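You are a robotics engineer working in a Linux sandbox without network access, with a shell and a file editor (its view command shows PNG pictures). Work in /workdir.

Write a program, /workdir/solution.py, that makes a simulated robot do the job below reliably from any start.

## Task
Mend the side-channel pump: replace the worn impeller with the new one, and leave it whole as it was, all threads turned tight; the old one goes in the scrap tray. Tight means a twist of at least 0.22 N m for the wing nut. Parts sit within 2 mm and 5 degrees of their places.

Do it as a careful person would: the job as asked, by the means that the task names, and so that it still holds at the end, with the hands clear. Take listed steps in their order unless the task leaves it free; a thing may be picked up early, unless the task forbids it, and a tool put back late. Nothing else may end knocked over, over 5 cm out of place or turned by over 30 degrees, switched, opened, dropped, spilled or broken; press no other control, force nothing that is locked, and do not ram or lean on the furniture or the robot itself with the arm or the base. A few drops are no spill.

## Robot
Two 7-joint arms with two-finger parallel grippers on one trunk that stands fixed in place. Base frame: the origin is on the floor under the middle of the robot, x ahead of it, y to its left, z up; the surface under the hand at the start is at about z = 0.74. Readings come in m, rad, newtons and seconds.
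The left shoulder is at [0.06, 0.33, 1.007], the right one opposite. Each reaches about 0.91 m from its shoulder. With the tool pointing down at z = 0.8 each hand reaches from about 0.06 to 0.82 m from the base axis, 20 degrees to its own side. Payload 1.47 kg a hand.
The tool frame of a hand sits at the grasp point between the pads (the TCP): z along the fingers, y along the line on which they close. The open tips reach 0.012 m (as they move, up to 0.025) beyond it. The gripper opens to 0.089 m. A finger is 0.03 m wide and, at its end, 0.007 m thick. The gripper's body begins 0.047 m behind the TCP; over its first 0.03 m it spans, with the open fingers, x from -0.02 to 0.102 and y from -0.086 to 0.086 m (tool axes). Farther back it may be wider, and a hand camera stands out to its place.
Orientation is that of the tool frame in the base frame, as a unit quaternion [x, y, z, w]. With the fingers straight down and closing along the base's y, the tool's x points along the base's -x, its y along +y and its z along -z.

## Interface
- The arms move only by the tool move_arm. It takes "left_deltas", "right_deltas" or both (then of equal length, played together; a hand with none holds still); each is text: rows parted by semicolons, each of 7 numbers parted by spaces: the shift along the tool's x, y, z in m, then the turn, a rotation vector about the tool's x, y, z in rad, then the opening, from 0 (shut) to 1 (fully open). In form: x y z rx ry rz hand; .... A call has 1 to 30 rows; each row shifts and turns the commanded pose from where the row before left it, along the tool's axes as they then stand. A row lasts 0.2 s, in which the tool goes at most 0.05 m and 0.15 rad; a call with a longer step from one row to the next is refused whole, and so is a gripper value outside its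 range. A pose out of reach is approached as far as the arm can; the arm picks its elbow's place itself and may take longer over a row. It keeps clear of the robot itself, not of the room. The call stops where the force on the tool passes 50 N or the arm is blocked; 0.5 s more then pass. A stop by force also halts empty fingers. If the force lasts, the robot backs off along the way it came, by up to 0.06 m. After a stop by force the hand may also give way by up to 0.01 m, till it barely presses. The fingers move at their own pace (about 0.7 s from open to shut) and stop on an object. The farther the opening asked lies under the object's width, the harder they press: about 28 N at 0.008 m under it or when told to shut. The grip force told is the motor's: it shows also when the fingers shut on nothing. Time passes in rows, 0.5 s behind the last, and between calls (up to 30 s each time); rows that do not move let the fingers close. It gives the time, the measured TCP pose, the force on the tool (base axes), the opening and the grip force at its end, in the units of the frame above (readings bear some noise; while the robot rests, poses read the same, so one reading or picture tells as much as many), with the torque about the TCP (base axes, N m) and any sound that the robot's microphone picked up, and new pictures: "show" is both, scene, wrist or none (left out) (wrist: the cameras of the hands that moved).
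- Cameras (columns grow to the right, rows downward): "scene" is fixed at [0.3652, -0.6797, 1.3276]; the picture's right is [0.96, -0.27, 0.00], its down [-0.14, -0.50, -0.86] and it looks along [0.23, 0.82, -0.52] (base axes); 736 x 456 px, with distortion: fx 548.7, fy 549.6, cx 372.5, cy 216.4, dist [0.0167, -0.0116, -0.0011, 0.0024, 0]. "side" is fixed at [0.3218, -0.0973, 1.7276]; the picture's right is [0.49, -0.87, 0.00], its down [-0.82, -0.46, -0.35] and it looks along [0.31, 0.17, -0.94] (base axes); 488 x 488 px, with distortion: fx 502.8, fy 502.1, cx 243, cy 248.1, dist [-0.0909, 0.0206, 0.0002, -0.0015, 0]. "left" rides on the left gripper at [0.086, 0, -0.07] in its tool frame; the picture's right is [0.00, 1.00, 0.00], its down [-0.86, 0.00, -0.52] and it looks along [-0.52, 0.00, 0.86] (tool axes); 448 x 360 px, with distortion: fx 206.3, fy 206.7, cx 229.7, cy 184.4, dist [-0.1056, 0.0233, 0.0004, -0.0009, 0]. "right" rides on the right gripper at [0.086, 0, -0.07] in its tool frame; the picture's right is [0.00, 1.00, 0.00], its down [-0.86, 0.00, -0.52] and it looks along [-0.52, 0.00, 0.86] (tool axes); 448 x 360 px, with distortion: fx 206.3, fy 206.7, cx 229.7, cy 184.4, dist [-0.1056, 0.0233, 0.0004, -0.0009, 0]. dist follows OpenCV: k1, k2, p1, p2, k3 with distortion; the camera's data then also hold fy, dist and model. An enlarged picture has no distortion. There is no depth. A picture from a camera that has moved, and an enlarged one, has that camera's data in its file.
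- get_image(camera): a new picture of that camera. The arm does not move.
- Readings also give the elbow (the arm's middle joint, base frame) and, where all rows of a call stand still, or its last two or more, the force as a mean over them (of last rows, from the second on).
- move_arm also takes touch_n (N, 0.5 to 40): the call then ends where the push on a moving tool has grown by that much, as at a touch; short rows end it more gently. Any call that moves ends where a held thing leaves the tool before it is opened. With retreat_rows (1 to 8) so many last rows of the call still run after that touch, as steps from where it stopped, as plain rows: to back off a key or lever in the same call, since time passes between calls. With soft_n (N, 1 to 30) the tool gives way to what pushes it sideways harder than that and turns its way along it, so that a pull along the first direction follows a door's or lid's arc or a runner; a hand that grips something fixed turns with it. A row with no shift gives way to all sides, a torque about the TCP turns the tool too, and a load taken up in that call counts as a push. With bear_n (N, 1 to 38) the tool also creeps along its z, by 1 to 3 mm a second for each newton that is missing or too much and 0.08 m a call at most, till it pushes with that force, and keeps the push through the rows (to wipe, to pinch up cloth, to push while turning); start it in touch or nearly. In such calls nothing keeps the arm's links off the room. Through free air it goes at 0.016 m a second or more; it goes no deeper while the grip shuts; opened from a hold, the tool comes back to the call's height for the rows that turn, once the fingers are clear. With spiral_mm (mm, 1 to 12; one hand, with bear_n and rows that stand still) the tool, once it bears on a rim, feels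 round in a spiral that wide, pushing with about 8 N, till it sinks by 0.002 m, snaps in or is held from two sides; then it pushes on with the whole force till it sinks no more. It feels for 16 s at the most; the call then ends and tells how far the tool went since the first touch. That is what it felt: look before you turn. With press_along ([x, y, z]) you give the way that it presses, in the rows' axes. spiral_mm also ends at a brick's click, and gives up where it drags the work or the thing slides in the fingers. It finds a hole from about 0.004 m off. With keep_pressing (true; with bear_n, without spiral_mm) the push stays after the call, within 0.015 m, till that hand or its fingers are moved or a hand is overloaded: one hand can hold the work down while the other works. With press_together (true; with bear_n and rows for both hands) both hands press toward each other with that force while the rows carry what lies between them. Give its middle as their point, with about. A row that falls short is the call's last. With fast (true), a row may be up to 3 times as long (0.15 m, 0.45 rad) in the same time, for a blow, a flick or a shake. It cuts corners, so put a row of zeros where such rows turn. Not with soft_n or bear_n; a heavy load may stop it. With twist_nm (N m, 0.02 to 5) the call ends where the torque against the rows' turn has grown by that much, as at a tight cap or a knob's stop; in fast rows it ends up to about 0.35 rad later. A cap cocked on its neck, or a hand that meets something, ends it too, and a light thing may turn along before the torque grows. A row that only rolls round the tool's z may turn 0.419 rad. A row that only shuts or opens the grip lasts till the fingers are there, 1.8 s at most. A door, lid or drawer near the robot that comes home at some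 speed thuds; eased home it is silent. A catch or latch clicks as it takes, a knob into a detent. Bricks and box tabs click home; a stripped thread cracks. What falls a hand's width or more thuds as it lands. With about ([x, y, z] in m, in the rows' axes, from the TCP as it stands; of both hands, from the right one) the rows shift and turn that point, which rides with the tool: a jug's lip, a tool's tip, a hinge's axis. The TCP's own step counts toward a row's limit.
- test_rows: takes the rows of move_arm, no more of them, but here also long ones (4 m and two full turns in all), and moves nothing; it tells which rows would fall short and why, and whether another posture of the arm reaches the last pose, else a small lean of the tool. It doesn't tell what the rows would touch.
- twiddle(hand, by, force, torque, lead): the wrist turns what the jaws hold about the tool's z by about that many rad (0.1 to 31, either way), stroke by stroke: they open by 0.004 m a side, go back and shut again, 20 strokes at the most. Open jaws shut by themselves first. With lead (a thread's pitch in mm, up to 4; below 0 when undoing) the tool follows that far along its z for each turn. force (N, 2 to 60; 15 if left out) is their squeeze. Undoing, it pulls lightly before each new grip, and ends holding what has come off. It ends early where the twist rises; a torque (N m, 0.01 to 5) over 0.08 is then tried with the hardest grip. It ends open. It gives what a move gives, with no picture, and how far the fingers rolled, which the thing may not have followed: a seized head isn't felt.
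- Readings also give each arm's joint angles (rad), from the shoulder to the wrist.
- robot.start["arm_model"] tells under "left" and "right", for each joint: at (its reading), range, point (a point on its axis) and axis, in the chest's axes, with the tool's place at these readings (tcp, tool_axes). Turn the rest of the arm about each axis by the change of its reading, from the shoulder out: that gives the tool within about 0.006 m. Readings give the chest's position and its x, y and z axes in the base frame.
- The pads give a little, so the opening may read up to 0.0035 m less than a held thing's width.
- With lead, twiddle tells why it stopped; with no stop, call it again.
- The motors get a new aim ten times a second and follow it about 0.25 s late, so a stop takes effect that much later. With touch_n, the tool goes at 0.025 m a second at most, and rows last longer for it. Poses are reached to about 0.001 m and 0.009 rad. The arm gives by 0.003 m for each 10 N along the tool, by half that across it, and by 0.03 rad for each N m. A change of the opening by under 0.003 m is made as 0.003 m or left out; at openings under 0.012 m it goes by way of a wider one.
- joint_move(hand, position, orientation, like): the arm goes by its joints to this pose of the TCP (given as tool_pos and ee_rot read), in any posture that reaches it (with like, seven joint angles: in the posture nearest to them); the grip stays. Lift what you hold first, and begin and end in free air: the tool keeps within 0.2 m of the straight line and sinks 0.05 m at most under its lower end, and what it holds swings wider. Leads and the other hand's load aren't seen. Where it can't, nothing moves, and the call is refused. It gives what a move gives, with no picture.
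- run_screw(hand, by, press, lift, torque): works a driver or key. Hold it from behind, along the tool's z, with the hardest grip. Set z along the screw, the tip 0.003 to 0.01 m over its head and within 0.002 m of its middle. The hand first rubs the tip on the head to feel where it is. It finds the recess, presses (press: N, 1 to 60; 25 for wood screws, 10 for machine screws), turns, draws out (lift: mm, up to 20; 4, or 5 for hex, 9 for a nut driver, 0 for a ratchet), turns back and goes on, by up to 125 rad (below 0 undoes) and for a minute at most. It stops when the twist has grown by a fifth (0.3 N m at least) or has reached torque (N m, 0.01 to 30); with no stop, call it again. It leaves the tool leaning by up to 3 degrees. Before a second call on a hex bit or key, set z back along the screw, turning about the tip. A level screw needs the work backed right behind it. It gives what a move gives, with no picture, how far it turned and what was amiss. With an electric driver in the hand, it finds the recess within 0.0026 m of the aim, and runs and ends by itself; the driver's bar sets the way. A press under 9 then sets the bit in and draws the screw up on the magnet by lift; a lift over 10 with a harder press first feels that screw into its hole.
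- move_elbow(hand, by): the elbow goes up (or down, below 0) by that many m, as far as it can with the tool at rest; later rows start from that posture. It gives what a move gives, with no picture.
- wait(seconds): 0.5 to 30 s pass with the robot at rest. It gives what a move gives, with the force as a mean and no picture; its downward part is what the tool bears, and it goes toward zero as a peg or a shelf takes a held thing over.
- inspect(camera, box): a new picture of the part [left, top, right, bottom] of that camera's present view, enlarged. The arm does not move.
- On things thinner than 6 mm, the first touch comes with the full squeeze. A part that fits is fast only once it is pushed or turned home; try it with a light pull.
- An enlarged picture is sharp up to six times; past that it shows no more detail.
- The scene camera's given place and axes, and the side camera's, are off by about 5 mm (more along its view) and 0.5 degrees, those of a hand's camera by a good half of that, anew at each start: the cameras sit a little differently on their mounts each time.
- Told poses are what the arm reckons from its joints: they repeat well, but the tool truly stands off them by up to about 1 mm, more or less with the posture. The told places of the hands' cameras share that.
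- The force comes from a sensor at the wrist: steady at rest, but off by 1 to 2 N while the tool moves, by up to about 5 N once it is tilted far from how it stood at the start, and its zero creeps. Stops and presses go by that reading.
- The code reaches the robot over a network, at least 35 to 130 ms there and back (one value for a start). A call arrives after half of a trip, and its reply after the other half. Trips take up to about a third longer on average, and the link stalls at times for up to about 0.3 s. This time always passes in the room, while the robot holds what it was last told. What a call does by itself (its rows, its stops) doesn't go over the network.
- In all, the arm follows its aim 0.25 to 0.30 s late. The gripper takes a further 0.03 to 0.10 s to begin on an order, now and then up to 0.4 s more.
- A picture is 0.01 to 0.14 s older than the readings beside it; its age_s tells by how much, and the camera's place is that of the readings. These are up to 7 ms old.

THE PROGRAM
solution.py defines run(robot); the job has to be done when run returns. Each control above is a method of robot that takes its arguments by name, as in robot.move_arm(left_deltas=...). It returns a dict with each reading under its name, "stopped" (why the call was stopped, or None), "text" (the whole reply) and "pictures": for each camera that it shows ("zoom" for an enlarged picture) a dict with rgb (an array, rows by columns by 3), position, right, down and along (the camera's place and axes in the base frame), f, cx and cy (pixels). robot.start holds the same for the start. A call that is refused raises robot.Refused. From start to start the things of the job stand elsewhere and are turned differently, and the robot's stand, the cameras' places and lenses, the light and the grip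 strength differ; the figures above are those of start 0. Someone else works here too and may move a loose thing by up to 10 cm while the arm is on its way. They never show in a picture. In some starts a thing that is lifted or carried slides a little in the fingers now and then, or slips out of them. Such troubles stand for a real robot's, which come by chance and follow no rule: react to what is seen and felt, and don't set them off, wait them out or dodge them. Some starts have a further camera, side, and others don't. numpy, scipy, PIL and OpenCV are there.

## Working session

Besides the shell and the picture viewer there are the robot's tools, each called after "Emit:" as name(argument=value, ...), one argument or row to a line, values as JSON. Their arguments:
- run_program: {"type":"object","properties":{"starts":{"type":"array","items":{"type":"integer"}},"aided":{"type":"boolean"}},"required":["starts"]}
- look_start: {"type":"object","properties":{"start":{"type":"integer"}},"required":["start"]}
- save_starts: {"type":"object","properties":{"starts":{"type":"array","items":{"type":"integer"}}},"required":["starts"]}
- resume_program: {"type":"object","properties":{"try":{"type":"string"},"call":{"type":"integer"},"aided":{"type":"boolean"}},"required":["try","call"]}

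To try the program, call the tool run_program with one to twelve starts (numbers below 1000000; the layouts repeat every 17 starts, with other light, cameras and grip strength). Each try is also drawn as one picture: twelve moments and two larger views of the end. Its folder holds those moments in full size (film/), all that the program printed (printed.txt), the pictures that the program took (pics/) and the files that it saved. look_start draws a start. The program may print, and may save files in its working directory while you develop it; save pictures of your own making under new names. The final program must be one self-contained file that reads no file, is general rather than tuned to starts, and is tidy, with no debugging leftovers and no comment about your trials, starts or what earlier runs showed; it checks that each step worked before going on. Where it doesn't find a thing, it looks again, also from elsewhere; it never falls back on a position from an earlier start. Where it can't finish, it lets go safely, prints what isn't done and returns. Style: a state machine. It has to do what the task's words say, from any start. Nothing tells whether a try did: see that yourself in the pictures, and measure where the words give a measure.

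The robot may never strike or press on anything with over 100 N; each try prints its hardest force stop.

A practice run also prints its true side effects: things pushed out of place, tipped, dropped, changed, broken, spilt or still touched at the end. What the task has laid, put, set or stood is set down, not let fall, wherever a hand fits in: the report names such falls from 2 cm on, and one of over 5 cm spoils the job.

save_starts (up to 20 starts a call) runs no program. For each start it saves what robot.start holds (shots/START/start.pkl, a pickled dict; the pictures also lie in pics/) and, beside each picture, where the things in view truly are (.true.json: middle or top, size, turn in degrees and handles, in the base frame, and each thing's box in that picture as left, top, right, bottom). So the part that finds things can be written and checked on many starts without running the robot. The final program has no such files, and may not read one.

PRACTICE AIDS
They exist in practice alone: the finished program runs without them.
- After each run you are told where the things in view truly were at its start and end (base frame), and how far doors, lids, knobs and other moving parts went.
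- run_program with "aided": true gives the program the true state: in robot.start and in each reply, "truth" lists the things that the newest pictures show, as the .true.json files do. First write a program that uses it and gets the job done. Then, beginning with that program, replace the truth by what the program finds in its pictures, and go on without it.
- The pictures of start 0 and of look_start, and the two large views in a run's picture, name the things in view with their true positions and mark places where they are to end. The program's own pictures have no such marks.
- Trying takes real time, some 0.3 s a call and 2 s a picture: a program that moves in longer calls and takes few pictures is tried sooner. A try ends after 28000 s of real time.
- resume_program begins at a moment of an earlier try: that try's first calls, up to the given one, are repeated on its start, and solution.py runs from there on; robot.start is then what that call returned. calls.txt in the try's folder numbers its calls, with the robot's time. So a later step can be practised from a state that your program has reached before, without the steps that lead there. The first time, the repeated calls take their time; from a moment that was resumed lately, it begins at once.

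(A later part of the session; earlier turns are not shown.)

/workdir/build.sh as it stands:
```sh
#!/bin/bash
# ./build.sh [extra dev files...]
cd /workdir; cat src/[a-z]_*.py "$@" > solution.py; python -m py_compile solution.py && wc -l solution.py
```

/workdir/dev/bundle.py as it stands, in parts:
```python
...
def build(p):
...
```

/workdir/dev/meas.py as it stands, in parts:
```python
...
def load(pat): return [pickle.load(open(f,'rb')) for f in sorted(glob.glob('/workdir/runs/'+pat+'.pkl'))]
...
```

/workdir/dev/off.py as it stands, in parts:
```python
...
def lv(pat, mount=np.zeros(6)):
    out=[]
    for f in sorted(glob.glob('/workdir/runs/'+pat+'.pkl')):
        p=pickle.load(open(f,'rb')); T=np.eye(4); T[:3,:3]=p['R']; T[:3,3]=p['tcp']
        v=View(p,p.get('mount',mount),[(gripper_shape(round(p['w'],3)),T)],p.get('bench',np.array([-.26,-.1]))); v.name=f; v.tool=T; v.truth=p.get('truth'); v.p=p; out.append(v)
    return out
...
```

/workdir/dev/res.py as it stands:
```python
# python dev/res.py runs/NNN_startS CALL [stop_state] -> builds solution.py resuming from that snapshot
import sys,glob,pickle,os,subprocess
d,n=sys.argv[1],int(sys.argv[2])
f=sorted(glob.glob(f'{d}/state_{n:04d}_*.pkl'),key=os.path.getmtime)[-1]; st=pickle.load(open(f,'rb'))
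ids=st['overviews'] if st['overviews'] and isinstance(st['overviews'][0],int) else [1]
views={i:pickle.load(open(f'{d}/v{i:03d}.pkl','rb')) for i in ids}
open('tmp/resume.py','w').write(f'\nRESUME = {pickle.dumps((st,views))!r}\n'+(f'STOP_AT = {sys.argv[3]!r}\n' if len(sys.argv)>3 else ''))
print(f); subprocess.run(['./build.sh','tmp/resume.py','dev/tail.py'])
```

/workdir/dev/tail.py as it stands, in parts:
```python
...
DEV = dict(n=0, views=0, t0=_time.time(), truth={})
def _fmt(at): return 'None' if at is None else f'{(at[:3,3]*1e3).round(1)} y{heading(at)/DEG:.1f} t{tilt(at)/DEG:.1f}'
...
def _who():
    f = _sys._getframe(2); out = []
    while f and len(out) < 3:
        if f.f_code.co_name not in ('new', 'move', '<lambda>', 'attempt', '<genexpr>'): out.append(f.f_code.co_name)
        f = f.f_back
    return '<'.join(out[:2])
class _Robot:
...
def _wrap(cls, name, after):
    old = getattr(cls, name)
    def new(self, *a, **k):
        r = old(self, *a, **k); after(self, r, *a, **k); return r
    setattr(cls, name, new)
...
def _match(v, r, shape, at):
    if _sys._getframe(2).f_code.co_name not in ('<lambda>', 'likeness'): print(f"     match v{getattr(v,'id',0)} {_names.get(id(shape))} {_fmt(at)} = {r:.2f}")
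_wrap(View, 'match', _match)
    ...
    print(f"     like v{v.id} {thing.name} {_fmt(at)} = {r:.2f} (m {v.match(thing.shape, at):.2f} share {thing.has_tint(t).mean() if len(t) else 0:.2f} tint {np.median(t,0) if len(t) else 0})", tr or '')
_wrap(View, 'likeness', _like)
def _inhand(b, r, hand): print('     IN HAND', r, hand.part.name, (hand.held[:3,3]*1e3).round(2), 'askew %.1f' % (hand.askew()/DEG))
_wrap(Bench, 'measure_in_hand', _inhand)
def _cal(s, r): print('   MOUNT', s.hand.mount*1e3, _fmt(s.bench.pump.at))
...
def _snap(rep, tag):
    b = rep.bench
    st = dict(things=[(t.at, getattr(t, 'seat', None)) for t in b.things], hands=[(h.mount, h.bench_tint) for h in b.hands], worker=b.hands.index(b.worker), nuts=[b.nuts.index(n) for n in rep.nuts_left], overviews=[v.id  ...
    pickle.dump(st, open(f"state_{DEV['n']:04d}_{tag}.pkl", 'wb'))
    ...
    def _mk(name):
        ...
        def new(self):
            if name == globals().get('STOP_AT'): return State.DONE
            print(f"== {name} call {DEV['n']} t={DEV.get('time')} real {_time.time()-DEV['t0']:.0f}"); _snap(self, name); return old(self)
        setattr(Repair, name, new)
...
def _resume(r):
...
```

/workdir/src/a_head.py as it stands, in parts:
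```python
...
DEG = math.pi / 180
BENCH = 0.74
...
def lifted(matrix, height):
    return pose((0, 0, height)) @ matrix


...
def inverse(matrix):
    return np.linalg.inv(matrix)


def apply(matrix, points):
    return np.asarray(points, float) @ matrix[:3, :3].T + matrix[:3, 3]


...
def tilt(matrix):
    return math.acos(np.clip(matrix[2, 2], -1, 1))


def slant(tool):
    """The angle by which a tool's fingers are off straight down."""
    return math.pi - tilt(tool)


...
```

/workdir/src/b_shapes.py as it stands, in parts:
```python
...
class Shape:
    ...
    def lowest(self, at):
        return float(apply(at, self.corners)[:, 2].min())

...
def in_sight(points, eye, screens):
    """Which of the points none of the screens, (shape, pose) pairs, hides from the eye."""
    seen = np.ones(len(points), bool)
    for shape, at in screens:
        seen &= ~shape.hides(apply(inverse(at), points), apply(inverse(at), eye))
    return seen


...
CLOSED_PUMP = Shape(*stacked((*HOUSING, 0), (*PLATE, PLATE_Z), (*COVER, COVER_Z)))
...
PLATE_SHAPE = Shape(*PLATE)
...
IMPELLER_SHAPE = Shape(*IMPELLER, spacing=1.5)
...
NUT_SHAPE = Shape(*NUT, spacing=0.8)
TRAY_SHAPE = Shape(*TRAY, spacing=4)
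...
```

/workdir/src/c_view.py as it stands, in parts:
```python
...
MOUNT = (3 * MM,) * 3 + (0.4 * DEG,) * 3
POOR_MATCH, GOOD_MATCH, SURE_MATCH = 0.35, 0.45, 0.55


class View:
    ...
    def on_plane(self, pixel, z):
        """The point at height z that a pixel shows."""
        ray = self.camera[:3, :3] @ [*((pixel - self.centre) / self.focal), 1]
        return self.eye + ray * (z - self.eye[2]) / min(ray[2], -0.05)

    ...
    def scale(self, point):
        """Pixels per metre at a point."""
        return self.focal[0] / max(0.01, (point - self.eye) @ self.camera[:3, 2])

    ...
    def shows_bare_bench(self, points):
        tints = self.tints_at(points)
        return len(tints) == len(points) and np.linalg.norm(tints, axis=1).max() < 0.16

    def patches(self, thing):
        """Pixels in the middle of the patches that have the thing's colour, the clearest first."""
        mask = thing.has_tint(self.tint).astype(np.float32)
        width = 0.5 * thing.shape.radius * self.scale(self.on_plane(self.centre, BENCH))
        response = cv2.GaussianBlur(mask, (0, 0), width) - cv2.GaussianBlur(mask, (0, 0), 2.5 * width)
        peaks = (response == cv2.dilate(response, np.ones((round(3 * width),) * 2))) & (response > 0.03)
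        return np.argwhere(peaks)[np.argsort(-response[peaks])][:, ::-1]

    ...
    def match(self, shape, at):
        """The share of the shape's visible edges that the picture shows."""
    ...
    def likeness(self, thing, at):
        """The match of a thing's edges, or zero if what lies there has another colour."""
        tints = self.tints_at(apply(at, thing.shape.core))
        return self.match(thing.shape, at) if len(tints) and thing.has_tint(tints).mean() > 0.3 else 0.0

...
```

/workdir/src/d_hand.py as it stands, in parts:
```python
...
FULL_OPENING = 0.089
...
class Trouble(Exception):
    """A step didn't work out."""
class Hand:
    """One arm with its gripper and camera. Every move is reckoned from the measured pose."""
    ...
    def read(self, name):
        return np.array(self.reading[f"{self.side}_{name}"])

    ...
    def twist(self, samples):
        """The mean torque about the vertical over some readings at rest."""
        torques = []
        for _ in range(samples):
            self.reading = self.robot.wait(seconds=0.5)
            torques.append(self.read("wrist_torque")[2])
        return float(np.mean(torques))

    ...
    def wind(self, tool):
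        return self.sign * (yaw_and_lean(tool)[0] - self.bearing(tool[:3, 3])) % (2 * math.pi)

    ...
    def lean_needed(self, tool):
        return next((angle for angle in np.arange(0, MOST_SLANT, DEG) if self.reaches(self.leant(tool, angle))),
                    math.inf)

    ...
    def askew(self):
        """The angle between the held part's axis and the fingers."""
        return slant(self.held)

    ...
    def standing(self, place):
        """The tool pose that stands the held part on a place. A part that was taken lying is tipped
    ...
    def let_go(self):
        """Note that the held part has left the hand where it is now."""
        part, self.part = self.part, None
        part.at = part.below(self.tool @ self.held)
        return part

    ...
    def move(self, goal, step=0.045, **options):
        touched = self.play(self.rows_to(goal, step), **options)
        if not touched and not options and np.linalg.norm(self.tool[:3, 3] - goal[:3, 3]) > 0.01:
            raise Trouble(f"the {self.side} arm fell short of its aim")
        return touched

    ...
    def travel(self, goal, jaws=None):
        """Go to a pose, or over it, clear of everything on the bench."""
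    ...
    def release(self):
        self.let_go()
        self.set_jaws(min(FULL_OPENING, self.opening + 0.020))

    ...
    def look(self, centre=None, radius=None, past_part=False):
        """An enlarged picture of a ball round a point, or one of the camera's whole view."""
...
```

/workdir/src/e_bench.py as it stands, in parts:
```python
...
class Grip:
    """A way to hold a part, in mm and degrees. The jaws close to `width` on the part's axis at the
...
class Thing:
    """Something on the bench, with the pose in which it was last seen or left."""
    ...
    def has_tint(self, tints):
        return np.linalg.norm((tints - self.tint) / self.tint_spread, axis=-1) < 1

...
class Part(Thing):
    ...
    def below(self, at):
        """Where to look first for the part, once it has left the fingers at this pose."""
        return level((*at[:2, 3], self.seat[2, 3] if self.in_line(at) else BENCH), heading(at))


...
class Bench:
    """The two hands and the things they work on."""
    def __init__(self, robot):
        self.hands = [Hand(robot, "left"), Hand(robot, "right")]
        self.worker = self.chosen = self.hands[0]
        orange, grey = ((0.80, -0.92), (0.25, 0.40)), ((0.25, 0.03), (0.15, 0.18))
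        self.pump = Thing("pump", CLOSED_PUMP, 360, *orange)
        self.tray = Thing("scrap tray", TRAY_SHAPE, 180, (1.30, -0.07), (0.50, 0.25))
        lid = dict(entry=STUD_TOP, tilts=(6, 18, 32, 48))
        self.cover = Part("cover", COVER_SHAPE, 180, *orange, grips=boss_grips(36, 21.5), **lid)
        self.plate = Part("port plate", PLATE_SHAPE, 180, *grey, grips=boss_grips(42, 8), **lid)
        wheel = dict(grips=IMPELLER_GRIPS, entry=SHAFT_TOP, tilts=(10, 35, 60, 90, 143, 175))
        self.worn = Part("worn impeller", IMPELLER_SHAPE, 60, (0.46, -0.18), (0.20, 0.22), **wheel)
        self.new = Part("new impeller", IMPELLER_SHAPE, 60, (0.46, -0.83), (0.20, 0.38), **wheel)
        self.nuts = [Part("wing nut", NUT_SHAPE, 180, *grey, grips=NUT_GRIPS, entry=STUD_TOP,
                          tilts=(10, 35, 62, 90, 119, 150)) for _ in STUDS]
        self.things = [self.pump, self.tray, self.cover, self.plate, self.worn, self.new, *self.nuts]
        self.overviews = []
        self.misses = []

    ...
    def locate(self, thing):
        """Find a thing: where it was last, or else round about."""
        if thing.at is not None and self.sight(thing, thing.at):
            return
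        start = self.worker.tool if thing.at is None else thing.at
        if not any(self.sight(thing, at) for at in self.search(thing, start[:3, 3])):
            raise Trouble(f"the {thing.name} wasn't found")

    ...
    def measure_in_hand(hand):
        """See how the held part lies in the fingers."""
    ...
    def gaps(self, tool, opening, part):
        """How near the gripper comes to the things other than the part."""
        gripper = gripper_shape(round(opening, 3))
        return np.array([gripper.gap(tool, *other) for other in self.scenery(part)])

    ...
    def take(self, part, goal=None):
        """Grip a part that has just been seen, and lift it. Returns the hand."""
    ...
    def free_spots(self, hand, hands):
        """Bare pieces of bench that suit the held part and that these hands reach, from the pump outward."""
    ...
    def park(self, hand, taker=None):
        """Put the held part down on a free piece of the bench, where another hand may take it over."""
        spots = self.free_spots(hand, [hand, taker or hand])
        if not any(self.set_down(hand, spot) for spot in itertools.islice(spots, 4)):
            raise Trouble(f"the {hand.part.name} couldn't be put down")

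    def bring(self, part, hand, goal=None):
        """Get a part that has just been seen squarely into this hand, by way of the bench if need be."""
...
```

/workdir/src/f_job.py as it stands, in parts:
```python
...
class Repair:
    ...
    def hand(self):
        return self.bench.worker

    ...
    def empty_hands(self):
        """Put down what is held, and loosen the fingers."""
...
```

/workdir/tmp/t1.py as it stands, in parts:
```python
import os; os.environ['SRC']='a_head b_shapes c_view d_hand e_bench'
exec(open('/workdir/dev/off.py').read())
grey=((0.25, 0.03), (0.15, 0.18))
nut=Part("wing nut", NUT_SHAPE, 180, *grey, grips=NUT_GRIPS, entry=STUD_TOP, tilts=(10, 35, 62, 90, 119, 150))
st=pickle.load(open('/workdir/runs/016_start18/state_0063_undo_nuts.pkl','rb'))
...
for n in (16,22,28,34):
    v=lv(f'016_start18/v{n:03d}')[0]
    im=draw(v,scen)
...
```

```bash
cd /workdir && cat > tmp/t2.py <<'E'
import os; os.environ['SRC']='a_head b_shapes c_view d_hand e_bench'
exec(open('/workdir/dev/off.py').read())
orange, grey = ((0.80, -0.92), (0.25, 0.40)), ((0.25, 0.03), (0.15, 0.18))
T={'wing nut':Thing("n", NUT_SHAPE, 180, *grey),'new impeller':Thing("i", IMPELLER_SHAPE, 60, (0.46, -0.83), (0.20, 0.38)),'scrap tray':Thing("t", TRAY_SHAPE, 180, (1.30, -0.07), (0.50, 0.25)),'port plate':Thing('p',PLATE_SHAPE,180,*grey),'cover':Thing('p',CLOSED_PUMP,180,*orange)}
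def patches(self, thing, mode):
    mask = thing.has_tint(self.tint).astype(np.float32)
    bare = (np.linalg.norm(self.tint,axis=2)<0.16).astype(np.float32)
    width = 0.5 * thing.shape.radius * self.scale(self.on_plane(self.centre, BENCH))
    response = cv2.GaussianBlur(mask, (0, 0), width) - cv2.GaussianBlur(mask, (0, 0), 2.5 * width)
    peaks = (response == cv2.dilate(response, np.ones((round(3 * width),) * 2))) & (response > 0.03)
    if mode: response = response*cv2.GaussianBlur(bare,(0,0),3*width)**mode
    return np.argwhere(peaks)[np.argsort(-response[peaks])][:, ::-1]
import re
for run in sorted(glob.glob('/workdir/runs/01[46]*')):
    ids=[int(m) for m in re.findall(r'view (\d+) #\d+ \w+ overlook',open(run+'/printed.txt').read())][:6]
    st=pickle.load(open(sorted(glob.glob(run+'/state_*undo*'))[0],'rb')) if glob.glob(run+'/state_*undo*') else None
    for n in ids:
        v=lv(os.path.basename(run)+f'/v{n:03d}')[0]; out=[]
        scen=[] if st is None else [(CLOSED_PUMP,st['things'][0][0])]
        for x in v.truth or []:
            for name,th in T.items():
                if name in x['name'] and 'centre' in x and (x['centre'][2]<0.77 or name=='cover' and n<4):
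                    c=np.array(x['centre']); r=[]
                    for mode in (0,2,4):
                        pl=[v.on_plane(px,BENCH+th.shape.middle[2]) for px in patches(v,th,mode)]
                        pl=[p for p in pl if in_sight(p[None],v.eye,v.screens+(scen if name!='cover' else []))[0] and 0.2<p[0]<0.92]
                        r.append(next((i for i,p in enumerate(pl) if np.linalg.norm(p[:2]-c[:2])<0.035),None))
                    out.append(f'{name[:5]}{r}')
        print(os.path.basename(run),n,*out)
E
python tmp/t2.py
```

```text
014_start0 1 new i[0, 0, 0] cover[0, 0, 0] scrap[0, 0, 0]
014_start0 5 new i[0, 0, 0] scrap[0, 0, 0]
014_start0 6 new i[None, None, None] scrap[None, None, None]
014_start0 44 wing [3, 0, 0] scrap[0, 0, 0]
014_start0 50 wing [2, 0, 0] scrap[0, 0, 0]
014_start0 56 wing [0, 0, 0] scrap[None, None, None]
014_start10 1 new i[0, 0, 0] cover[0, 0, 0] scrap[0, 0, 0]
014_start10 5 new i[0, 0, 0] scrap[0, 0, 0]
014_start10 6 new i[0, 0, 0] scrap[None, None, None]
016_start18 1 new i[0, 0, 0] cover[0, 0, 0] scrap[0, 0, 0]
016_start18 5 new i[0, 0, 0] scrap[None, None, None]
016_start18 6 new i[None, None, None] scrap[None, None, None]
016_start18 16 new i[0, 0, 0] wing [8, 0, 0] scrap[0, 0, 0]
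016_start18 22 new i[0, 0, 0] wing [33, 0, 0] scrap[0, 0, 0]
016_start18 28 new i[0, 0, 0] wing [4, 0, 0] scrap[0, 0, 0]
016_start36 1 new i[0, 0, 0] cover[0, 0, 0] scrap[0, 0, 0]
016_start36 5 new i[None, None, None] scrap[0, 0, 0]
016_start36 6 new i[0, 0, 0] scrap[None, None, None]
016_start63 1 new i[0, 0, 0] cover[0, 0, 0] scrap[0, 0, 0]
016_start63 5 new i[0, 0, 0] scrap[0, 0, 0]
016_start63 6 new i[0, 0, 0] scrap[None, None, None]
016_start63 19 new i[0, 0, 0] port [0, 0, 0] cover[0, 0, 0] wing [9, 1, 1] wing [6, 0, 0] scrap[None, None, None]
```

```bash
cd /workdir && python - <<'E'
def sub(path, old, new, count=1):
    s=open(path).read(); assert s.count(old)>=1, (path, old); open(path,'w').write(s.replace(old,new,count))
f='src/c_view.py'
sub(f,'''        """Pixels in the middle of the patches that have the thing's colour, the clearest first."""
        mask = thing.has_tint(self.tint).astype(np.float32)
''','''        """Pixels in the middle of the patches that have the thing's colour; first those on bare bench."""
        mask = thing.has_tint(self.tint).astype(np.float32)
''')
sub(f,'''        return np.argwhere(peaks)[np.argsort(-response[peaks])][:, ::-1]''','''        bare = (np.linalg.norm(self.tint, axis=2) < BARE_TINT).astype(np.float32)
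        response *= cv2.GaussianBlur(bare, (0, 0), 3 * width) ** 2
        return np.argwhere(peaks)[np.argsort(-response[peaks])][:, ::-1]''')
sub(f,'.max() < 0.16','.max() < BARE_TINT')
sub(f,'0.35, 0.45, 0.55\n','0.35, 0.45, 0.55\nBARE_TINT = 0.16\n')
t='dev/tail.py'
sub(t,'''def _inhand(b, r, hand): print('     IN HAND', r, hand.part.name, (hand.held[:3,3]*1e3).round(2), 'askew %.1f' % (hand.askew()/DEG))
_wrap(Bench, 'measure_in_hand', _inhand)''','''_mih = Bench.measure_in_hand
def _inhand(hand):
    r = _mih(hand); print('     IN HAND', r, hand.part.name, (hand.held[:3,3]*1e3).round(2), 'askew %.1f' % (hand.askew()/DEG)); return r
Bench.measure_in_hand = staticmethod(_inhand)
def _tr(thing): return [(x['centre'], x['yaw'], x['tilt']) for x in (DEV['truth'] or []) if 'centre' in x and thing.name in x['name']]
def _sight(b, r, thing, near): print('   SIGHT', thing.name, r, *((_fmt(thing.at), 'mid', (apply(thing.at, thing.shape.middle)*1e3).round(1), 'low %.1f' % (thing.shape.lowest(thing.at)*1e3)) if r else ()), _tr(thing))
_wrap(Bench, 'sight', _sight)
def _grip(b, r, hand, part, goal):
    g, play = r; t = part.at @ g.tool; h = inverse(g.tool)
    print(f'   GRIP {part.name} {hand.side} w{g.width*1e3:.0f} pitch {math.atan2(h[0,2], -h[2,2])/DEG:.0f} play {play*1e3:.0f} slant {slant(t)/DEG:.0f} wind {hand.wind(t)/DEG:.0f} lean {hand.lean_needed(t)/DEG:.0f} gap {b.gaps(t, g.width+play, part).min()*1e3:.1f}')
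_wrap(Bench, 'best_grip', _grip)
def _rec(v, r, thing, near, *a, **k):
    DEV['quiet'] = True; l = v.likeness(thing, r); print(f"     recog v{v.id} {thing.name} {_fmt(r)} = {l:.2f} (m {v.match(thing.shape, r):.2f})"); DEV['quiet'] = False
_wrap(View, 'recognise', _rec)
# injected drops
import random, zlib
_play0 = Hand.play
def _inject(h, rows, **k):
    p = globals().get('DROP_P', {}).get(h.part.name if h.part else None, 0)
    if p and 'rng' not in DEV: DEV['rng'] = random.Random(zlib.crc32(h.lens['rgb'].tobytes()) + globals().get('DROP_SEED', 0)); DEV['dropped'] = set()
    key = (id(h.part), DEV.get('state'))
    far = p and np.linalg.norm(np.array(rows)[:, :2].sum(0)) > 0.05 and not k and key not in DEV['dropped'] and h.askew() < 0.3
    if far and DEV['rng'].random() < p:
        DEV['dropped'].add(key); i = DEV['rng'].randrange(len(rows)); w = (h.opening + 0.012) / FULL_OPENING
        rows = rows[:i] + [(*r[:6], w) for r in rows[i:i + 3]]; print(f'   INJECT {h.part.name} row {i}')
        part = h.part; h.part = None; _play0(h, rows); h.part = part
        raise Trouble(f'the {h.let_go().name} slipped out of the fingers (injected)')
    return _play0(h, rows, **k)
Hand.play = _inject''')
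sub(t,'''    if _sys._getframe(2).f_code.co_name not in ('<lambda>', 'likeness'): print''','''    if _sys._getframe(2).f_code.co_name not in ('<lambda>', 'likeness') and not DEV.get('quiet'): print''')
sub(t,'''_wrap(View, 'likeness', _like)\n''','')
sub(t,"_snap(self, name); return old(self)","_snap(self, name); DEV['state'] = name; return old(self)")
sub(t,"('new', 'move', '<lambda>', 'attempt', '<genexpr>')","('new', 'move', '<lambda>', 'attempt', '<genexpr>', '_inject')")
sub('dev/res.py',"subprocess.run(['./build.sh','tmp/resume.py','dev/tail.py'])","subprocess.run(['./build.sh','tmp/resume.py','dev/tail.py']+os.environ.get('EXTRA','').split())")
E
cat > tmp/exp.py <<'E'

def run(robot):
    r = _Robot(robot); rep = _resume(r); b = rep.bench; nut = b.nuts[0]
    nut.at = nut.below(nut.at)
    for i in range(3):
        try:
            b.locate(nut); b.bring(nut, rep.hand); b.measure_in_hand(rep.hand); b.park(rep.hand); b.locate(nut); break
        except Trouble as t:
            print('trouble', t); rep.empty_hands()
    print('END', DEV['n'], DEV['time'])
E
EXTRA=tmp/exp.py python dev/res.py runs/016_start18 63
```

```text
1690 solution.py
runs/016_start18/state_0063_undo_nuts.pkl
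```

Emit:
resume_program(
  try="016_start18",
  call=63,
  aided=true,
)

```text
start 18: the program ran to its end; ended at 277 s after 92 calls; force stops 0; side effects: none; picture: runs/017_start18/film.png
truly, at the start (base frame, m): new impeller middle [0.611, -0.13, 0.754], turned 169.0 degrees; port plate middle [0.67, 0.05, 0.793], turned -90.0 degrees; pump cover middle [0.67, 0.05, 0.808], turned -90.0 degrees; wing nut middle [0.67, 0.112, 0.818], turned -90.0 degrees; wing nut middle [0.67, -0.012, 0.818], turned -90.0 degrees; worn impeller middle [0.67, 0.05, 0.784], turned -90.0 degrees; scrap tray top [0.69, -0.3, 0.744], turned 90.0 degrees
truly, at the end (base frame, m): new impeller middle [0.611, -0.13, 0.754], turned 169.0 degrees; port plate middle [0.67, 0.05, 0.793], turned -90.0 degrees; pump cover middle [0.67, 0.05, 0.808], turned -90.0 degrees; wing nut middle [0.67, 0.112, 0.818], turned -90.0 degrees; wing nut middle [0.575, 0.167, 0.747], turned -85.0 degrees; worn impeller middle [0.67, 0.05, 0.784], turned -90.0 degrees; scrap tray top [0.69, -0.3, 0.744], turned 90.0 degrees; scrap tray middle [0.69, -0.3, 0.757], turned -90.0 degrees; leaflet middle [0.926, 0.163, 0.873], turned -108.0 degrees
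18.9 F[-0.5  0.   0.1] Tz0.03 w88.3 e21 j[0.  0.2 0.1] 
    #140 251.5 l travel<hover n3 p[540.5 186.7 877.4] u35.1 l0.4 F[ 0.1 -0.2 -0.1] Tz0.01 w88.3 e5 j[0.2 0.2 0.1] 
   view 32 #141 left close_views<sight j[ 0.2   0.21  0.09  2.05 -0.02  0.88 -2.52]
     recog v32 wing nut [552.3 169.  757.2] y3.0 t119.5 = 0.32 (m 0.32)
   SIGHT wing nut False [([0.67, 0.112, 0.818], -90.0, 0), ([0.548, 0.158, 0.747], -89.0, 119)]
    #142 256.0 l travel<hover n3 p[539.9 186.9 968.8] u35.1 l0.0 F[-0.2  0.1 -0.3] Tz0.01 w88.3 e3 j[0.2 0.1 0.1] 
   view 33 #143 left overlook<search j[ 0.19  0.1   0.1   1.92 -0.01  1.13 -2.52]
   view 34 #144 left spots<search j[ 0.19  0.1   0.1   1.92 -0.01  1.13 -2.52]
     recog v34 wing nut [539.4 158.8 753.9] y-88.7 t119.3 = 0.68 (m 0.68)
    #145 262.5 l travel<hover n3 p[548.1 159.  877. ] u34.7 l0.3 F[-0.5 -0.1 -0.1] Tz0.01 w88.3 e8 j[0.2 0.3 0.1] 
   view 35 #146 left close_views<sight j[ 0.22  0.26  0.13  1.98 -0.05  0.9  -2.5 ]
     recog v35 wing nut [538.8 158.4 754. ] y-88.9 t119.0 = 0.76 (m 0.76)
    #147 264.4 l travel<hover n4 p[547.9 158.1 877.3] u125.3 l0.4 F[-0.3 -0.4  0. ] Tz0.0 w88.3 e2 j[ 0.4  0.3 -0. ] 
    #148 265.1 l travel<hover n1 p[548.8 160.4 877.1] u125.0 l0.2 F[-0.5 -0.2 -0.1] Tz0.0 w88.3 e2 j[ 0.4  0.3 -0. ] 
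   view 36 #149 left close_views<sight j[ 0.36  0.26 -0.03  1.99  0.01  0.89 -0.97]
     match v35 NUT_SHAPE [539.4 158.3 752.8] y-87.9 t120.0 = 0.71
     match v36 NUT_SHAPE [539.4 158.3 752.8] y-87.9 t120.0 = 0.48
   SIGHT wing nut True [539.4 158.3 752.1] y-87.9 t120.0 mid [548.4 158.7 746.9] low 740.0 [([0.67, 0.112, 0.818], -90.0, 0), ([0.548, 0.158, 0.747], -89.0, 119)]
   GRIP wing nut left w39 pitch 100 play 20 slant 20 wind 201 lean 0 gap 15.4
    #150 266.8 l travel<take n4 p[548.8 159.2 877.6] u199.8 l0.3 F[-0.4 -0.1 -0.3] Tz0.01 w58.4 e14 j[ 0.5  0.3 -0.2] 
    #151 268.1 l travel<take n3 p[593.6 160.4 875.7] u199.4 l20.0 F[-0.3  0.5  0.2] Tz0.02 w58.4 e9 j[ 0.4  0.7 -0.2] 
    #152 273.3 l take<bring n23 p[553.8 159.3 768.6] u201.2 l20.0 F[-0.5  0.1  0.2] Tz0.02 w58.4 e15 j[ 0.4  0.7 -0.2] 
    #153 274.8 l set_jaws<take n1 p[554.5 159.9 768.4] u201.4 l20.0 F[-0.52  0.22  0.27] Tz0.03 w38.7 e15 j[ 0.4  0.7 -0.2] 
      ! 154 move_arm ['stopped in row 4 (left hand): the held thing left the tool']
trouble the wing nut slipped out of the fingers
    #155 277.4 l set_jaws<empty_hands n1 p[554.1 159.9 865.2] u201.6 l20.1 F[-0.5   0.22 -0.02] Tz0.01 w47.7 e12 j[ 0.4  0.6 -0.2] 
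END 155 277.4
```

```bash
cd /workdir && grep -v "   view" runs/017_start18/printed.txt | cut -c1-200 | head -100
```

```text
    #67 114.8 l travel<hover n3 p[540.2  45.  876.8] u325.1 l0.4 F[-0.3  0.1  0. ] Tz0.0 w88.8 e77 j[ 1.2  0.5 -0.8] 
     recog v15 wing nut [526.5  48.4 739.4] y-19.1 t2.1 = 0.00 (m 0.03)
   SIGHT wing nut False [([0.67, 0.112, 0.818], -90.0, 0), ([0.501, -0.081, 0.747], 64.0, 119)]
    #69 118.9 l travel<hover n3 p[540.   44.3 971. ] u325.1 l0.4 F[-0.2 -0.1 -0.2] Tz0.0 w88.8 e60 j[ 1.2  0.4 -0.8] 
     recog v17 wing nut [494.2 -76.9 751.3] y-114.9 t119.5 = 0.60 (m 0.60)
    #72 125.9 l travel<hover n4 p[502.3 -79.9 875.8] u324.8 l0.5 F[0.  0.  0.1] Tz0.01 w88.8 e72 j[ 1.2  0.6 -0.7] 
     recog v18 wing nut [493.9 -76.  753.1] y-115.8 t119.6 = 0.64 (m 0.64)
    #74 127.7 l travel<hover n4 p[500.9 -81.  876.6] u234.7 l0.3 F[-0.3  0.1  0.1] Tz0.01 w88.8 e36 j[ 1.   0.6 -0.3] 
    #75 128.4 l travel<hover n1 p[503.7 -80.4 876.9] u235.3 l0.3 F[-0.2  0.   0. ] Tz0.0 w88.8 e36 j[ 1.   0.6 -0.3] 
     match v18 NUT_SHAPE [493.8 -76.1 753.1] y-114.6 t119.2 = 0.61
     match v19 NUT_SHAPE [493.8 -76.1 753.1] y-114.6 t119.2 = 0.58
   SIGHT wing nut True [493.8 -76.1 752.1] y65.4 t119.2 mid [502.  -80.1 747. ] low 740.0 [([0.67, 0.112, 0.818], -90.0, 0), ([0.501, -0.081, 0.747], 64.0, 119)]
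   GRIP wing nut left w39 pitch 100 play 20 slant 19 wind 197 lean 0 gap 17.7
    #77 130.7 l travel<take n7 p[541.8 -97.4 877. ] u195.4 l14.5 F[-0.1  0.3  0.2] Tz0.01 w58.9 e0 j[ 0.8  1.  -0.2] 
    #78 136.1 l take<bring n24 p[506.4 -81.9 768.2] u196.7 l19.1 F[-0.3  0.2  0.5] Tz0.0 w58.9 e7 j[ 0.8  1.  -0.2] 
    #79 137.8 l set_jaws<take n1 p[506.6 -81.9 768.2] u196.7 l19.4 F[-0.28  0.28  0.46] Tz0.0 w38.7 e7 j[ 0.8  1.  -0.2] 
    #80 139.3 l travel<set_down n4 p[506.1 -82.5 877.3] u196.7 l19.4 F[-0.4 -0.1 -0.2] Tz-0.01 w38.7 e2 j[ 0.8  0.9 -0.2] 
    #81 143.9 l travel<set_down n20 p[548.1 169.7 876.9] u87.4 l72.2 F[-0.6  0.2 -0.4] Tz0.09 w38.7 e108 j[-0.2  0.7  0.1] 
      * 82 move_elbow left [-0.2   0.7   0.11  1.67  0.96  1.61 -2.44]
      ! 82 move_elbow ['left hand out of reach, approached as far as the arm can: row 1']
    #83 146.3 l set_down<park n4 p[547.7 169.2 803.9] u87.5 l71.9 F[-0.8  0.3  0. ] Tz0.12 w38.7 e119 j[-0.2  0.8  0.1] 
    #84 148.9 l set_down<park n11 p[547.7 169.5 766.9] u87.6 l71.9 F[-0.5 -0.2  0.5] Tz0.09 w38.7 e125 j[-0.2  0.9  0.1] STOP
    #85 149.9 l set_jaws<release n1 p[547.6 169.6 767. ] u87.6 l71.9 F[-0.59  0.16  0.32] Tz0.11 w58.9 e125 j[-0.2  0.9  0.1] 
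    #86 151.1 l travel<hover n3 p[547.7 170.  876.5] u87.8 l72.1 F[-0.4  0.4  0. ] Tz0.07 w58.9 e112 j[-0.2  0.7  0.1] 
    #87 153.6 l travel<hover n9 p[548.3 169.3 877.2] u88.0 l0.2 F[-0.2  0.1  0.1] Tz0.0 w58.9 e0 j[ 0.3  0.2 -0. ] 
    #88 155.7 l travel<hover n7 p[542.  155.3 877.6] u34.5 l0.3 F[ 0.  -0.1  0.2] Tz0.01 w88.8 e8 j[0.2 0.2 0.1] 
     recog v20 wing nut [546.9 169.8 753.8] y-17.2 t118.9 = 0.73 (m 0.73)
    #90 160.8 l travel<hover n4 p[541.9 155.  877.5] u125.6 l0.2 F[-0.3  0.2 -0.1] Tz0.01 w88.8 e5 j[ 0.4  0.2 -0.1] 
    #91 161.6 l travel<hover n1 p[542.2 154.1 876.7] u124.6 l0.3 F[-0.3  0.   0.1] Tz0.0 w88.8 e6 j[ 0.4  0.2 -0.1] 
     match v20 NUT_SHAPE [547.2 170.  753.1] y-16.7 t118.9 = 0.71
     match v21 NUT_SHAPE [547.2 170.  753.1] y-16.7 t118.9 = 0.66
   SIGHT wing nut True [547.2 170.  751.9] y-16.7 t118.9 mid [549.8 178.7 746.9] low 740.0 [([0.67, 0.112, 0.818], -90.0, 0), ([0.549, 0.178, 0.747], -17.0, 119)]
   GRIP wing nut left w39 pitch 100 play 20 slant 19 wind 270 lean 0 gap 16.8
    #93 163.8 l travel<take n7 p[541.7 154.2 876.6] u266.1 l0.2 F[-0.4  0.  -0.3] Tz0.0 w58.9 e22 j[ 0.7  0.3 -0.3] 
    #94 165.3 l travel<take n4 p[562.9 219.9 877.5] u265.5 l19.0 F[-0.3  0.2 -0.2] Tz0.03 w58.9 e11 j[ 0.4  0.3 -0.4] 
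    #95 170.7 l take<bring n24 p[551.8 184.8 767.7] u269.5 l19.0 F[-0.2  0.1 -0.3] Tz0.02 w58.9 e13 j[ 0.4  0.5 -0.3] 
    #96 172.3 l set_jaws<take n1 p[552.2 184.2 767.9] u269.7 l18.8 F[-0.03  0.19  0.19] Tz0.01 w38.7 e14 j[ 0.4  0.5 -0.3] 
      ! 97 move_arm ['stopped in row 4 (left hand): the held thing left the tool']
trouble the wing nut slipped out of the fingers
    #98 174.8 l set_jaws<empty_hands n1 p[551.1 184.3 864.6] u269.8 l18.7 F[-0.05  0.25 -0.17] Tz0.0 w46.4 e9 j[ 0.5  0.3 -0.3] 
    #99 175.6 l travel<hover n1 p[550.3 184.4 876.1] u269.8 l18.6 F[0.1 0.  0.2] Tz0.0 w46.4 e7 j[ 0.5  0.3 -0.3] 
    #100 178.0 l travel<hover n9 p[547.6 169.6 878.1] u325.0 l0.2 F[-0.1 -0.1  0.1] Tz0.01 w88.8 e32 j[ 0.8  0.3 -0.5] 
     recog v22 wing nut [523.2 169.4 740.4] y56.4 t0.8 = 0.00 (m 0.03)
   SIGHT wing nut False [([0.67, 0.112, 0.818], -90.0, 0), ([0.558, 0.222, 0.747], -10.0, 119)]
    #102 183.0 l travel<hover n3 p[546.4 169.9 969.2] u324.9 l0.3 F[-0.5 -0.1 -0.7] Tz0.01 w88.8 e19 j[ 0.8  0.2 -0.5] 
     recog v24 wing nut [560.3 231.7 752.9] y169.3 t120.4 = 0.64 (m 0.64)
    #105 189.4 l travel<hover n3 p[559.  223.8 877.1] u325.3 l0.0 F[-0.4  0.3 -0.2] Tz0.01 w88.8 e32 j[ 0.7  0.3 -0.5] 
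     recog v25 wing nut [560.3 231.9 753.2] y170.4 t119.4 = 0.70 (m 0.70)
    #107 191.2 l travel<hover n4 p[559.7 222.5 877.5] u234.7 l0.3 F[-0.4  0.   0.1] Tz0.01 w88.8 e18 j[ 0.5  0.2 -0.3] 
    #108 192.1 l travel<hover n1 p[559.  222.6 876.8] u235.1 l0.2 F[-0.1 -0.5  0.1] Tz0.0 w88.8 e18 j[ 0.5  0.2 -0.3] 
     match v25 NUT_SHAPE [560.6 231.6 752.3] y170.2 t119.2 = 0.69
     match v26 NUT_SHAPE [560.6 231.6 752.3] y170.2 t119.2 = 0.64
   SIGHT wing nut True [560.6 231.6 752. ] y170.2 t119.2 mid [559.1 222.6 746.9] low 740.0 [([0.67, 0.112, 0.818], -90.0, 0), ([0.558, 0.222, 0.747], -10.0, 119)]
   GRIP wing nut left w39 pitch 100 play 20 slant 19 wind 93 lean 0 gap 20.0
    #110 194.2 l travel<take n6 p[558.4 223.2 877.4] u97.6 l0.3 F[-0.3 -0.1  0.2] Tz0.0 w58.9 e4 j[ 0.3  0.2 -0.1] 
    #111 195.5 l travel<take n3 p[552.3 179.4 876.4] u97.9 l19.0 F[-0.5 -0.5  0. ] Tz-0.01 w58.9 e23 j[ 0.5  0.3 -0.1] 
    #112 200.9 l take<bring n24 p[558.2 217.4 767.7] u93.3 l19.4 F[-0.3  0.  -0.2] Tz-0.01 w58.9 e32 j[ 0.4  0.5 -0.1] 
    #113 202.6 l set_jaws<take n1 p[559.2 217.1 768.3] u93.3 l19.4 F[-0.6  -0.21  0.22] Tz-0.02 w38.7 e32 j[ 0.4  0.5 -0.1] 
    #114 204.2 l travel<set_down n4 p[558.3 216.7 876.5] u93.3 l19.4 F[-0.2 -0.1 -0.5] Tz0.0 w38.7 e22 j[ 0.4  0.3 -0.1] 
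    #115 207.4 l travel<set_down n13 p[547.8 170.3 876.9] u87.6 l72.0 F[-0.6  0.3 -0.2] Tz0.1 w38.7 e114 j[-0.2  0.7  0.2] 
      * 116 move_elbow left [-0.25  0.7   0.17  1.68  0.94  1.59 -2.43]
      ! 116 move_elbow ['left hand out of reach, approached as far as the arm can: row 1']
    #117 209.6 l set_down<park n4 p[547.9 170.1 803.9] u87.6 l71.8 F[-0.9  0.3 -0.3] Tz0.16 w38.7 e126 j[-0.2  0.9  0.2] 
    #118 212.2 l set_down<park n11 p[547.8 169.8 767.3] u87.5 l72.1 F[-0.5  0.4 -0.2] Tz0.12 w38.7 e130 j[-0.2  0.9  0.1] STOP
    #119 213.2 l set_jaws<release n1 p[547.9 169.7 767.3] u87.5 l72.1 F[-0.81  0.27  0.25] Tz0.15 w58.9 e130 j[-0.2  0.9  0.1] 
    #120 214.6 l travel<hover n3 p[548.6 170.3 877.6] u87.4 l72.1 F[-0.6  0.3 -0.2] Tz0.1 w58.9 e115 j[-0.3  0.7  0.2] 
    #121 216.9 l travel<hover n9 p[548.7 170.6 876. ] u87.4 l0.3 F[-0.2  0.  -0.3] Tz0.01 w58.9 e2 j[0.3 0.2 0. ] 
    #122 218.9 l travel<hover n7 p[541.2 154.  877. ] u34.8 l0.3 F[-0.2 -0.1 -0.3] Tz0.01 w88.8 e9 j[0.2 0.2 0.2] 
     recog v27 wing nut [548.1 181.3 742.5] y101.8 t62.5 = 0.40 (m 0.40)
   SIGHT wing nut False [([0.67, 0.112, 0.818], -90.0, 0), ([0.545, 0.18, 0.747], -6.0, 119)]
    #124 223.9 l travel<hover n3 p[541.9 154.1 969.6] u35.1 l0.1 F[-0.2  0.2 -0.7] Tz0.01 w88.3 e6 j[0.2 0.1 0.2] 
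     recog v29 wing nut [544.8 171.8 754.1] y-5.2 t119.7 = 0.69 (m 0.69)
    #127 230.6 l travel<hover n3 p[547.  180.9 877.5] u35.0 l0.2 F[-0.2 -0.1  0.1] Tz0.01 w88.8 e9 j[0.2 0.2 0.1] 
     recog v30 wing nut [544.5 171.6 752.8] y-5.7 t118.9 = 0.73 (m 0.73)
    #129 232.4 l travel<hover n4 p[546.9 180.9 877.4] u125.2 l0.2 F[ 0.   0.1 -0.1] Tz0.01 w88.8 e5 j[ 0.4  0.2 -0.1] 
    #130 233.2 l travel<hover n1 p[545.6 180.6 876.9] u125.1 l0.2 F[-0.5  0.   0. ] Tz0.01 w88.8 e5 j[ 0.4  0.2 -0.1] 
     match v30 NUT_SHAPE [544.9 171.7 751.9] y-5.9 t119.1 = 0.71
     match v31 NUT_SHAPE [544.9 171.7 751.9] y-5.9 t119.1 = 0.68
   SIGHT wing nut True [544.9 171.7 751.9] y174.1 t119.1 mid [545.7 180.7 746.9] low 740.0 [([0.67, 0.112, 0.818], -90.0, 0), ([0.545, 0.18, 0.747], -6.0, 119)]
   GRIP wing nut left w39 pitch 100 play 20 slant 19 wind 281 lean 0 gap 20.0
    #132 235.4 l travel<take n7 p[545.7 180.4 877. ] u276.6 l0.1 F[-0.6  0.   0.3] Tz0.02 w58.4 e20 j[ 0.6  0.2 -0.3] 
    #133 236.6 l travel<take n3 p[550.  223.  876.9] u276.4 l18.9 F[-0.5  0.6 -0.6] Tz0.03 w58.4 e4 j[ 0.4  0.2 -0.3] 
    #134 242.0 l take<bring n24 p[546.2 186.6 768.2] u281.0 l18.9 F[-0.4  0.4  0. ] Tz0.04 w58.9 e12 j[ 0.4  0.5 -0.3] 
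    #135 243.2 l set_jaws<take n1 p[546.1 186.8 768. ] u281.0 l18.9 F[-0.31  0.3  -0.14] Tz0.03 w38.7 e12 j[ 0.4  0.5 -0.3] 
    #136 244.8 l travel<set_down n4 p[546.3 187.  877.3] u281.0 l18.8 F[-0.3 -0.1 -0.9] Tz0.03 w38.7 e5 j[ 0.5  0.2 -0.3] 
      ! 137 move_arm ['heard: thud', 'stopped in row 10 (left hand): the held thing left the tool']
trouble the wing nut slipped out of the fingers
    #138 248.4 l set_jaws<empty_hands n1 p[546.3 186.6 876.9] u145.6 l19.1 F[-0.2   0.17 -0.04] Tz0.02 w46.7 e9 j[ 0.2  0.2 -0.1] 
    #139 250.1 l travel<hover n5 p[546.4 185.8 877.5] u34.8 l18.9 F[-0.5  0.   0.1] Tz0.03 w88.3 e21 j[0.  0.2 0.1] 
    #140 251.5 l travel<hover n3 p[540.5 186.7 877.4] u35.1 l0.4 F[ 0.1 -0.2 -0.1] Tz0.01 w88.3 e5 j[0.2 0.2 0.1] 
     recog v32 wing nut [552.3 169.  757.2] y3.0 t119.5 = 0.32 (m 0.32)
   SIGHT wing nut False [([0.67, 0.112, 0.818], -90.0, 0), ([0.548, 0.158, 0.747], -89.0, 119)]
    #142 256.0 l travel<hover n3 p[539.9 186.9 968.8] u35.1 l0.0 F[-0.2  0.1 -0.3] Tz0.01 w88.3 e3 j[0.2 0.1 0.1] 
     recog v34 wing nut [539.4 158.8 753.9] y-88.7 t119.3 = 0.68 (m 0.68)
    #145 262.5 l travel<hover n3 p[548.1 159.  877. ] u34.7 l0.3 F[-0.5 -0.1 -0.1] Tz0.01 w88.3 e8 j[0.2 0.3 0.1] 
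     recog v35 wing nut [538.8 158.4 754. ] y-88.9 t119.0 = 0.76 (m 0.76)
    #147 264.4 l travel<hover n4 p[547.9 158.1 877.3] u125.3 l0.4 F[-0.3 -0.4  0. ] Tz0.0 w88.3 e2 j[ 0.4  0.3 -0. ] 
    #148 265.1 l travel<hover n1 p[548.8 160.4 877.1] u125.0 l0.2 F[-0.5 -0.2 -0.1] Tz0.0 w88.3 e2 j[ 0.4  0.3 -0. ] 
     match v35 NUT_SHAPE [539.4 158.3 752.8] y-87.9 t120.0 = 0.71
     match v36 NUT_SHAPE [539.4 158.3 752.8] y-87.9 t120.0 = 0.48
```

View /workdir/runs/017_start18/film.png

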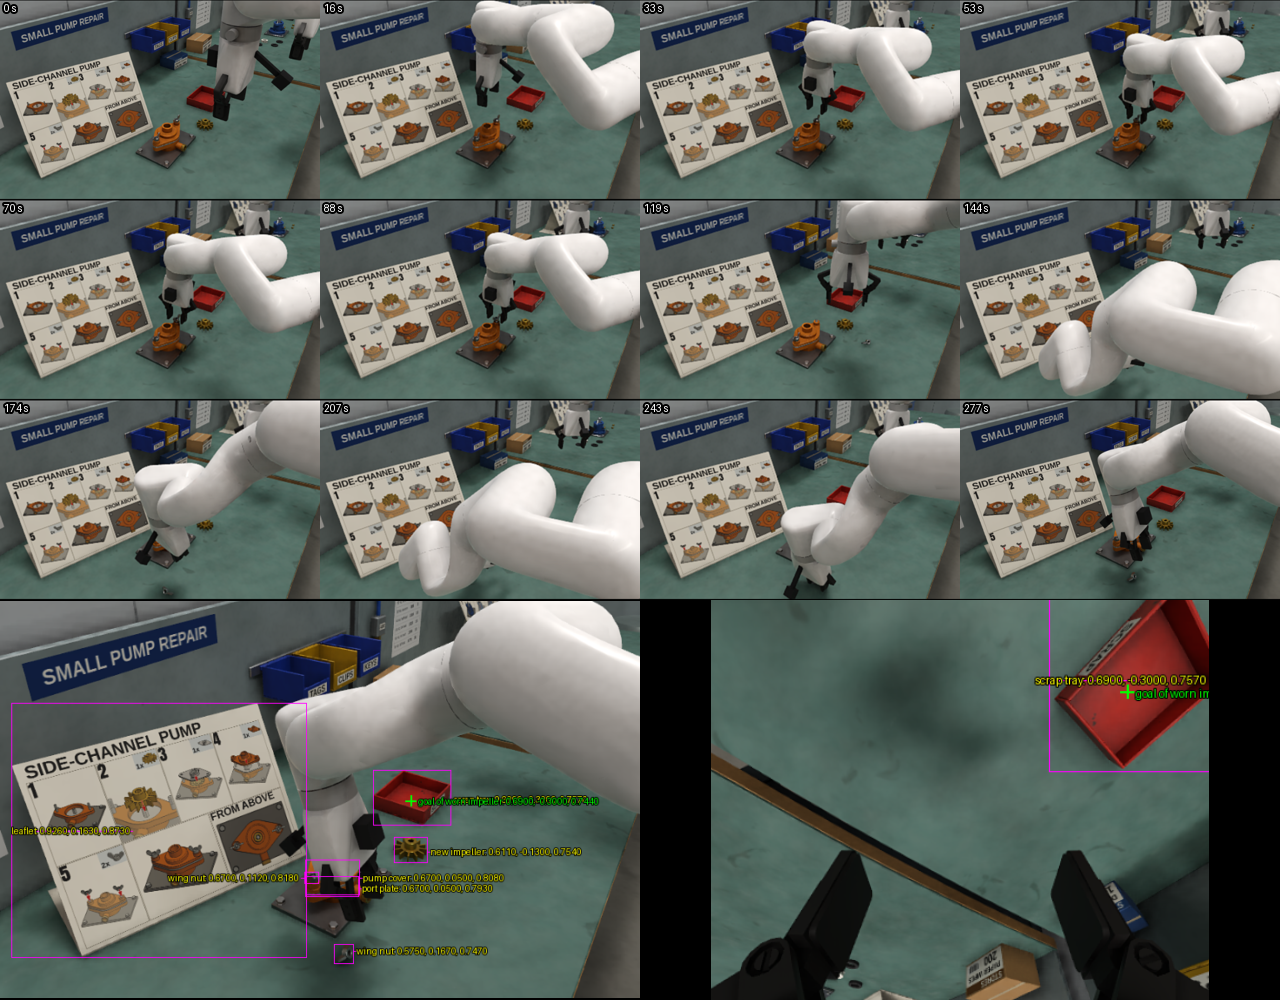

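```bash
cd /workdir && cat > tmp/exp.py <<'E'

def run(robot):
    r = _Robot(robot); rep = _resume(r); b = rep.bench; nut = b.nuts[0]; hand = rep.hand
    nut.at = nut.below(nut.at)
    def shot(tag):
        v = hand.look(apply(hand.tool, (0, 0, 0.022)), 0.03); cv2.imwrite(f'x_{v.id:03d}_{tag}.png', v.rgb[..., ::-1]); print('   SHOT', tag, v.id, _tr(nut))
    for way, L in (((100, -7, 1.5), 72), ((108, -4, 2.5), 72), ((119, 0, 4), 75), ((100, -9, 2), 75)):
        try:
            b.locate(nut)
            if tilt(nut.at) < 0.1: print('UPRIGHT'); break
            nut.grips = [Grip(38.8, 16, yaw, *way) for yaw in (90, 270)] + [Grip(38.8, 16, yaw, -119, 0, 4) for yaw in (90, 270)]
            b.take(nut); shot('gripped')
            hand.move(lifted(hand.tool, 0.02), 0.005); shot('lifted')
            globals()['MOST_PITCH'] = L * DEG
            place = next(b.free_spots(hand, [hand]))
            tool = hand.standing(place); print('PLAN', tool[:3, 3] * 1e3)
            hand.travel(tool); hand.move(lifted(tool, 0.025), 0.02); shot('leant')
            hand.move(lifted(tool, -0.008), 0.003, touch_n=3); shot('touch'); hand.twist(1); print(hand.force, hand.read('wrist_torque'))
            hand.move(lifted(tool, -0.008), 0.002, touch_n=5); shot('touch2'); hand.twist(1); print(hand.force, hand.read('wrist_torque'))
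            p = r.inspect(camera='scene', box=[0, 0, 736, 456])['pictures']['zoom']
            hand.release(); shot('released')
        except Trouble as t:
            print('trouble', t); rep.empty_hands()
    print('END', DEV['n'], DEV['time'])
E
EXTRA=tmp/exp.py python dev/res.py runs/016_start18 63
```

```text
1704 solution.py
runs/016_start18/state_0063_undo_nuts.pkl
```

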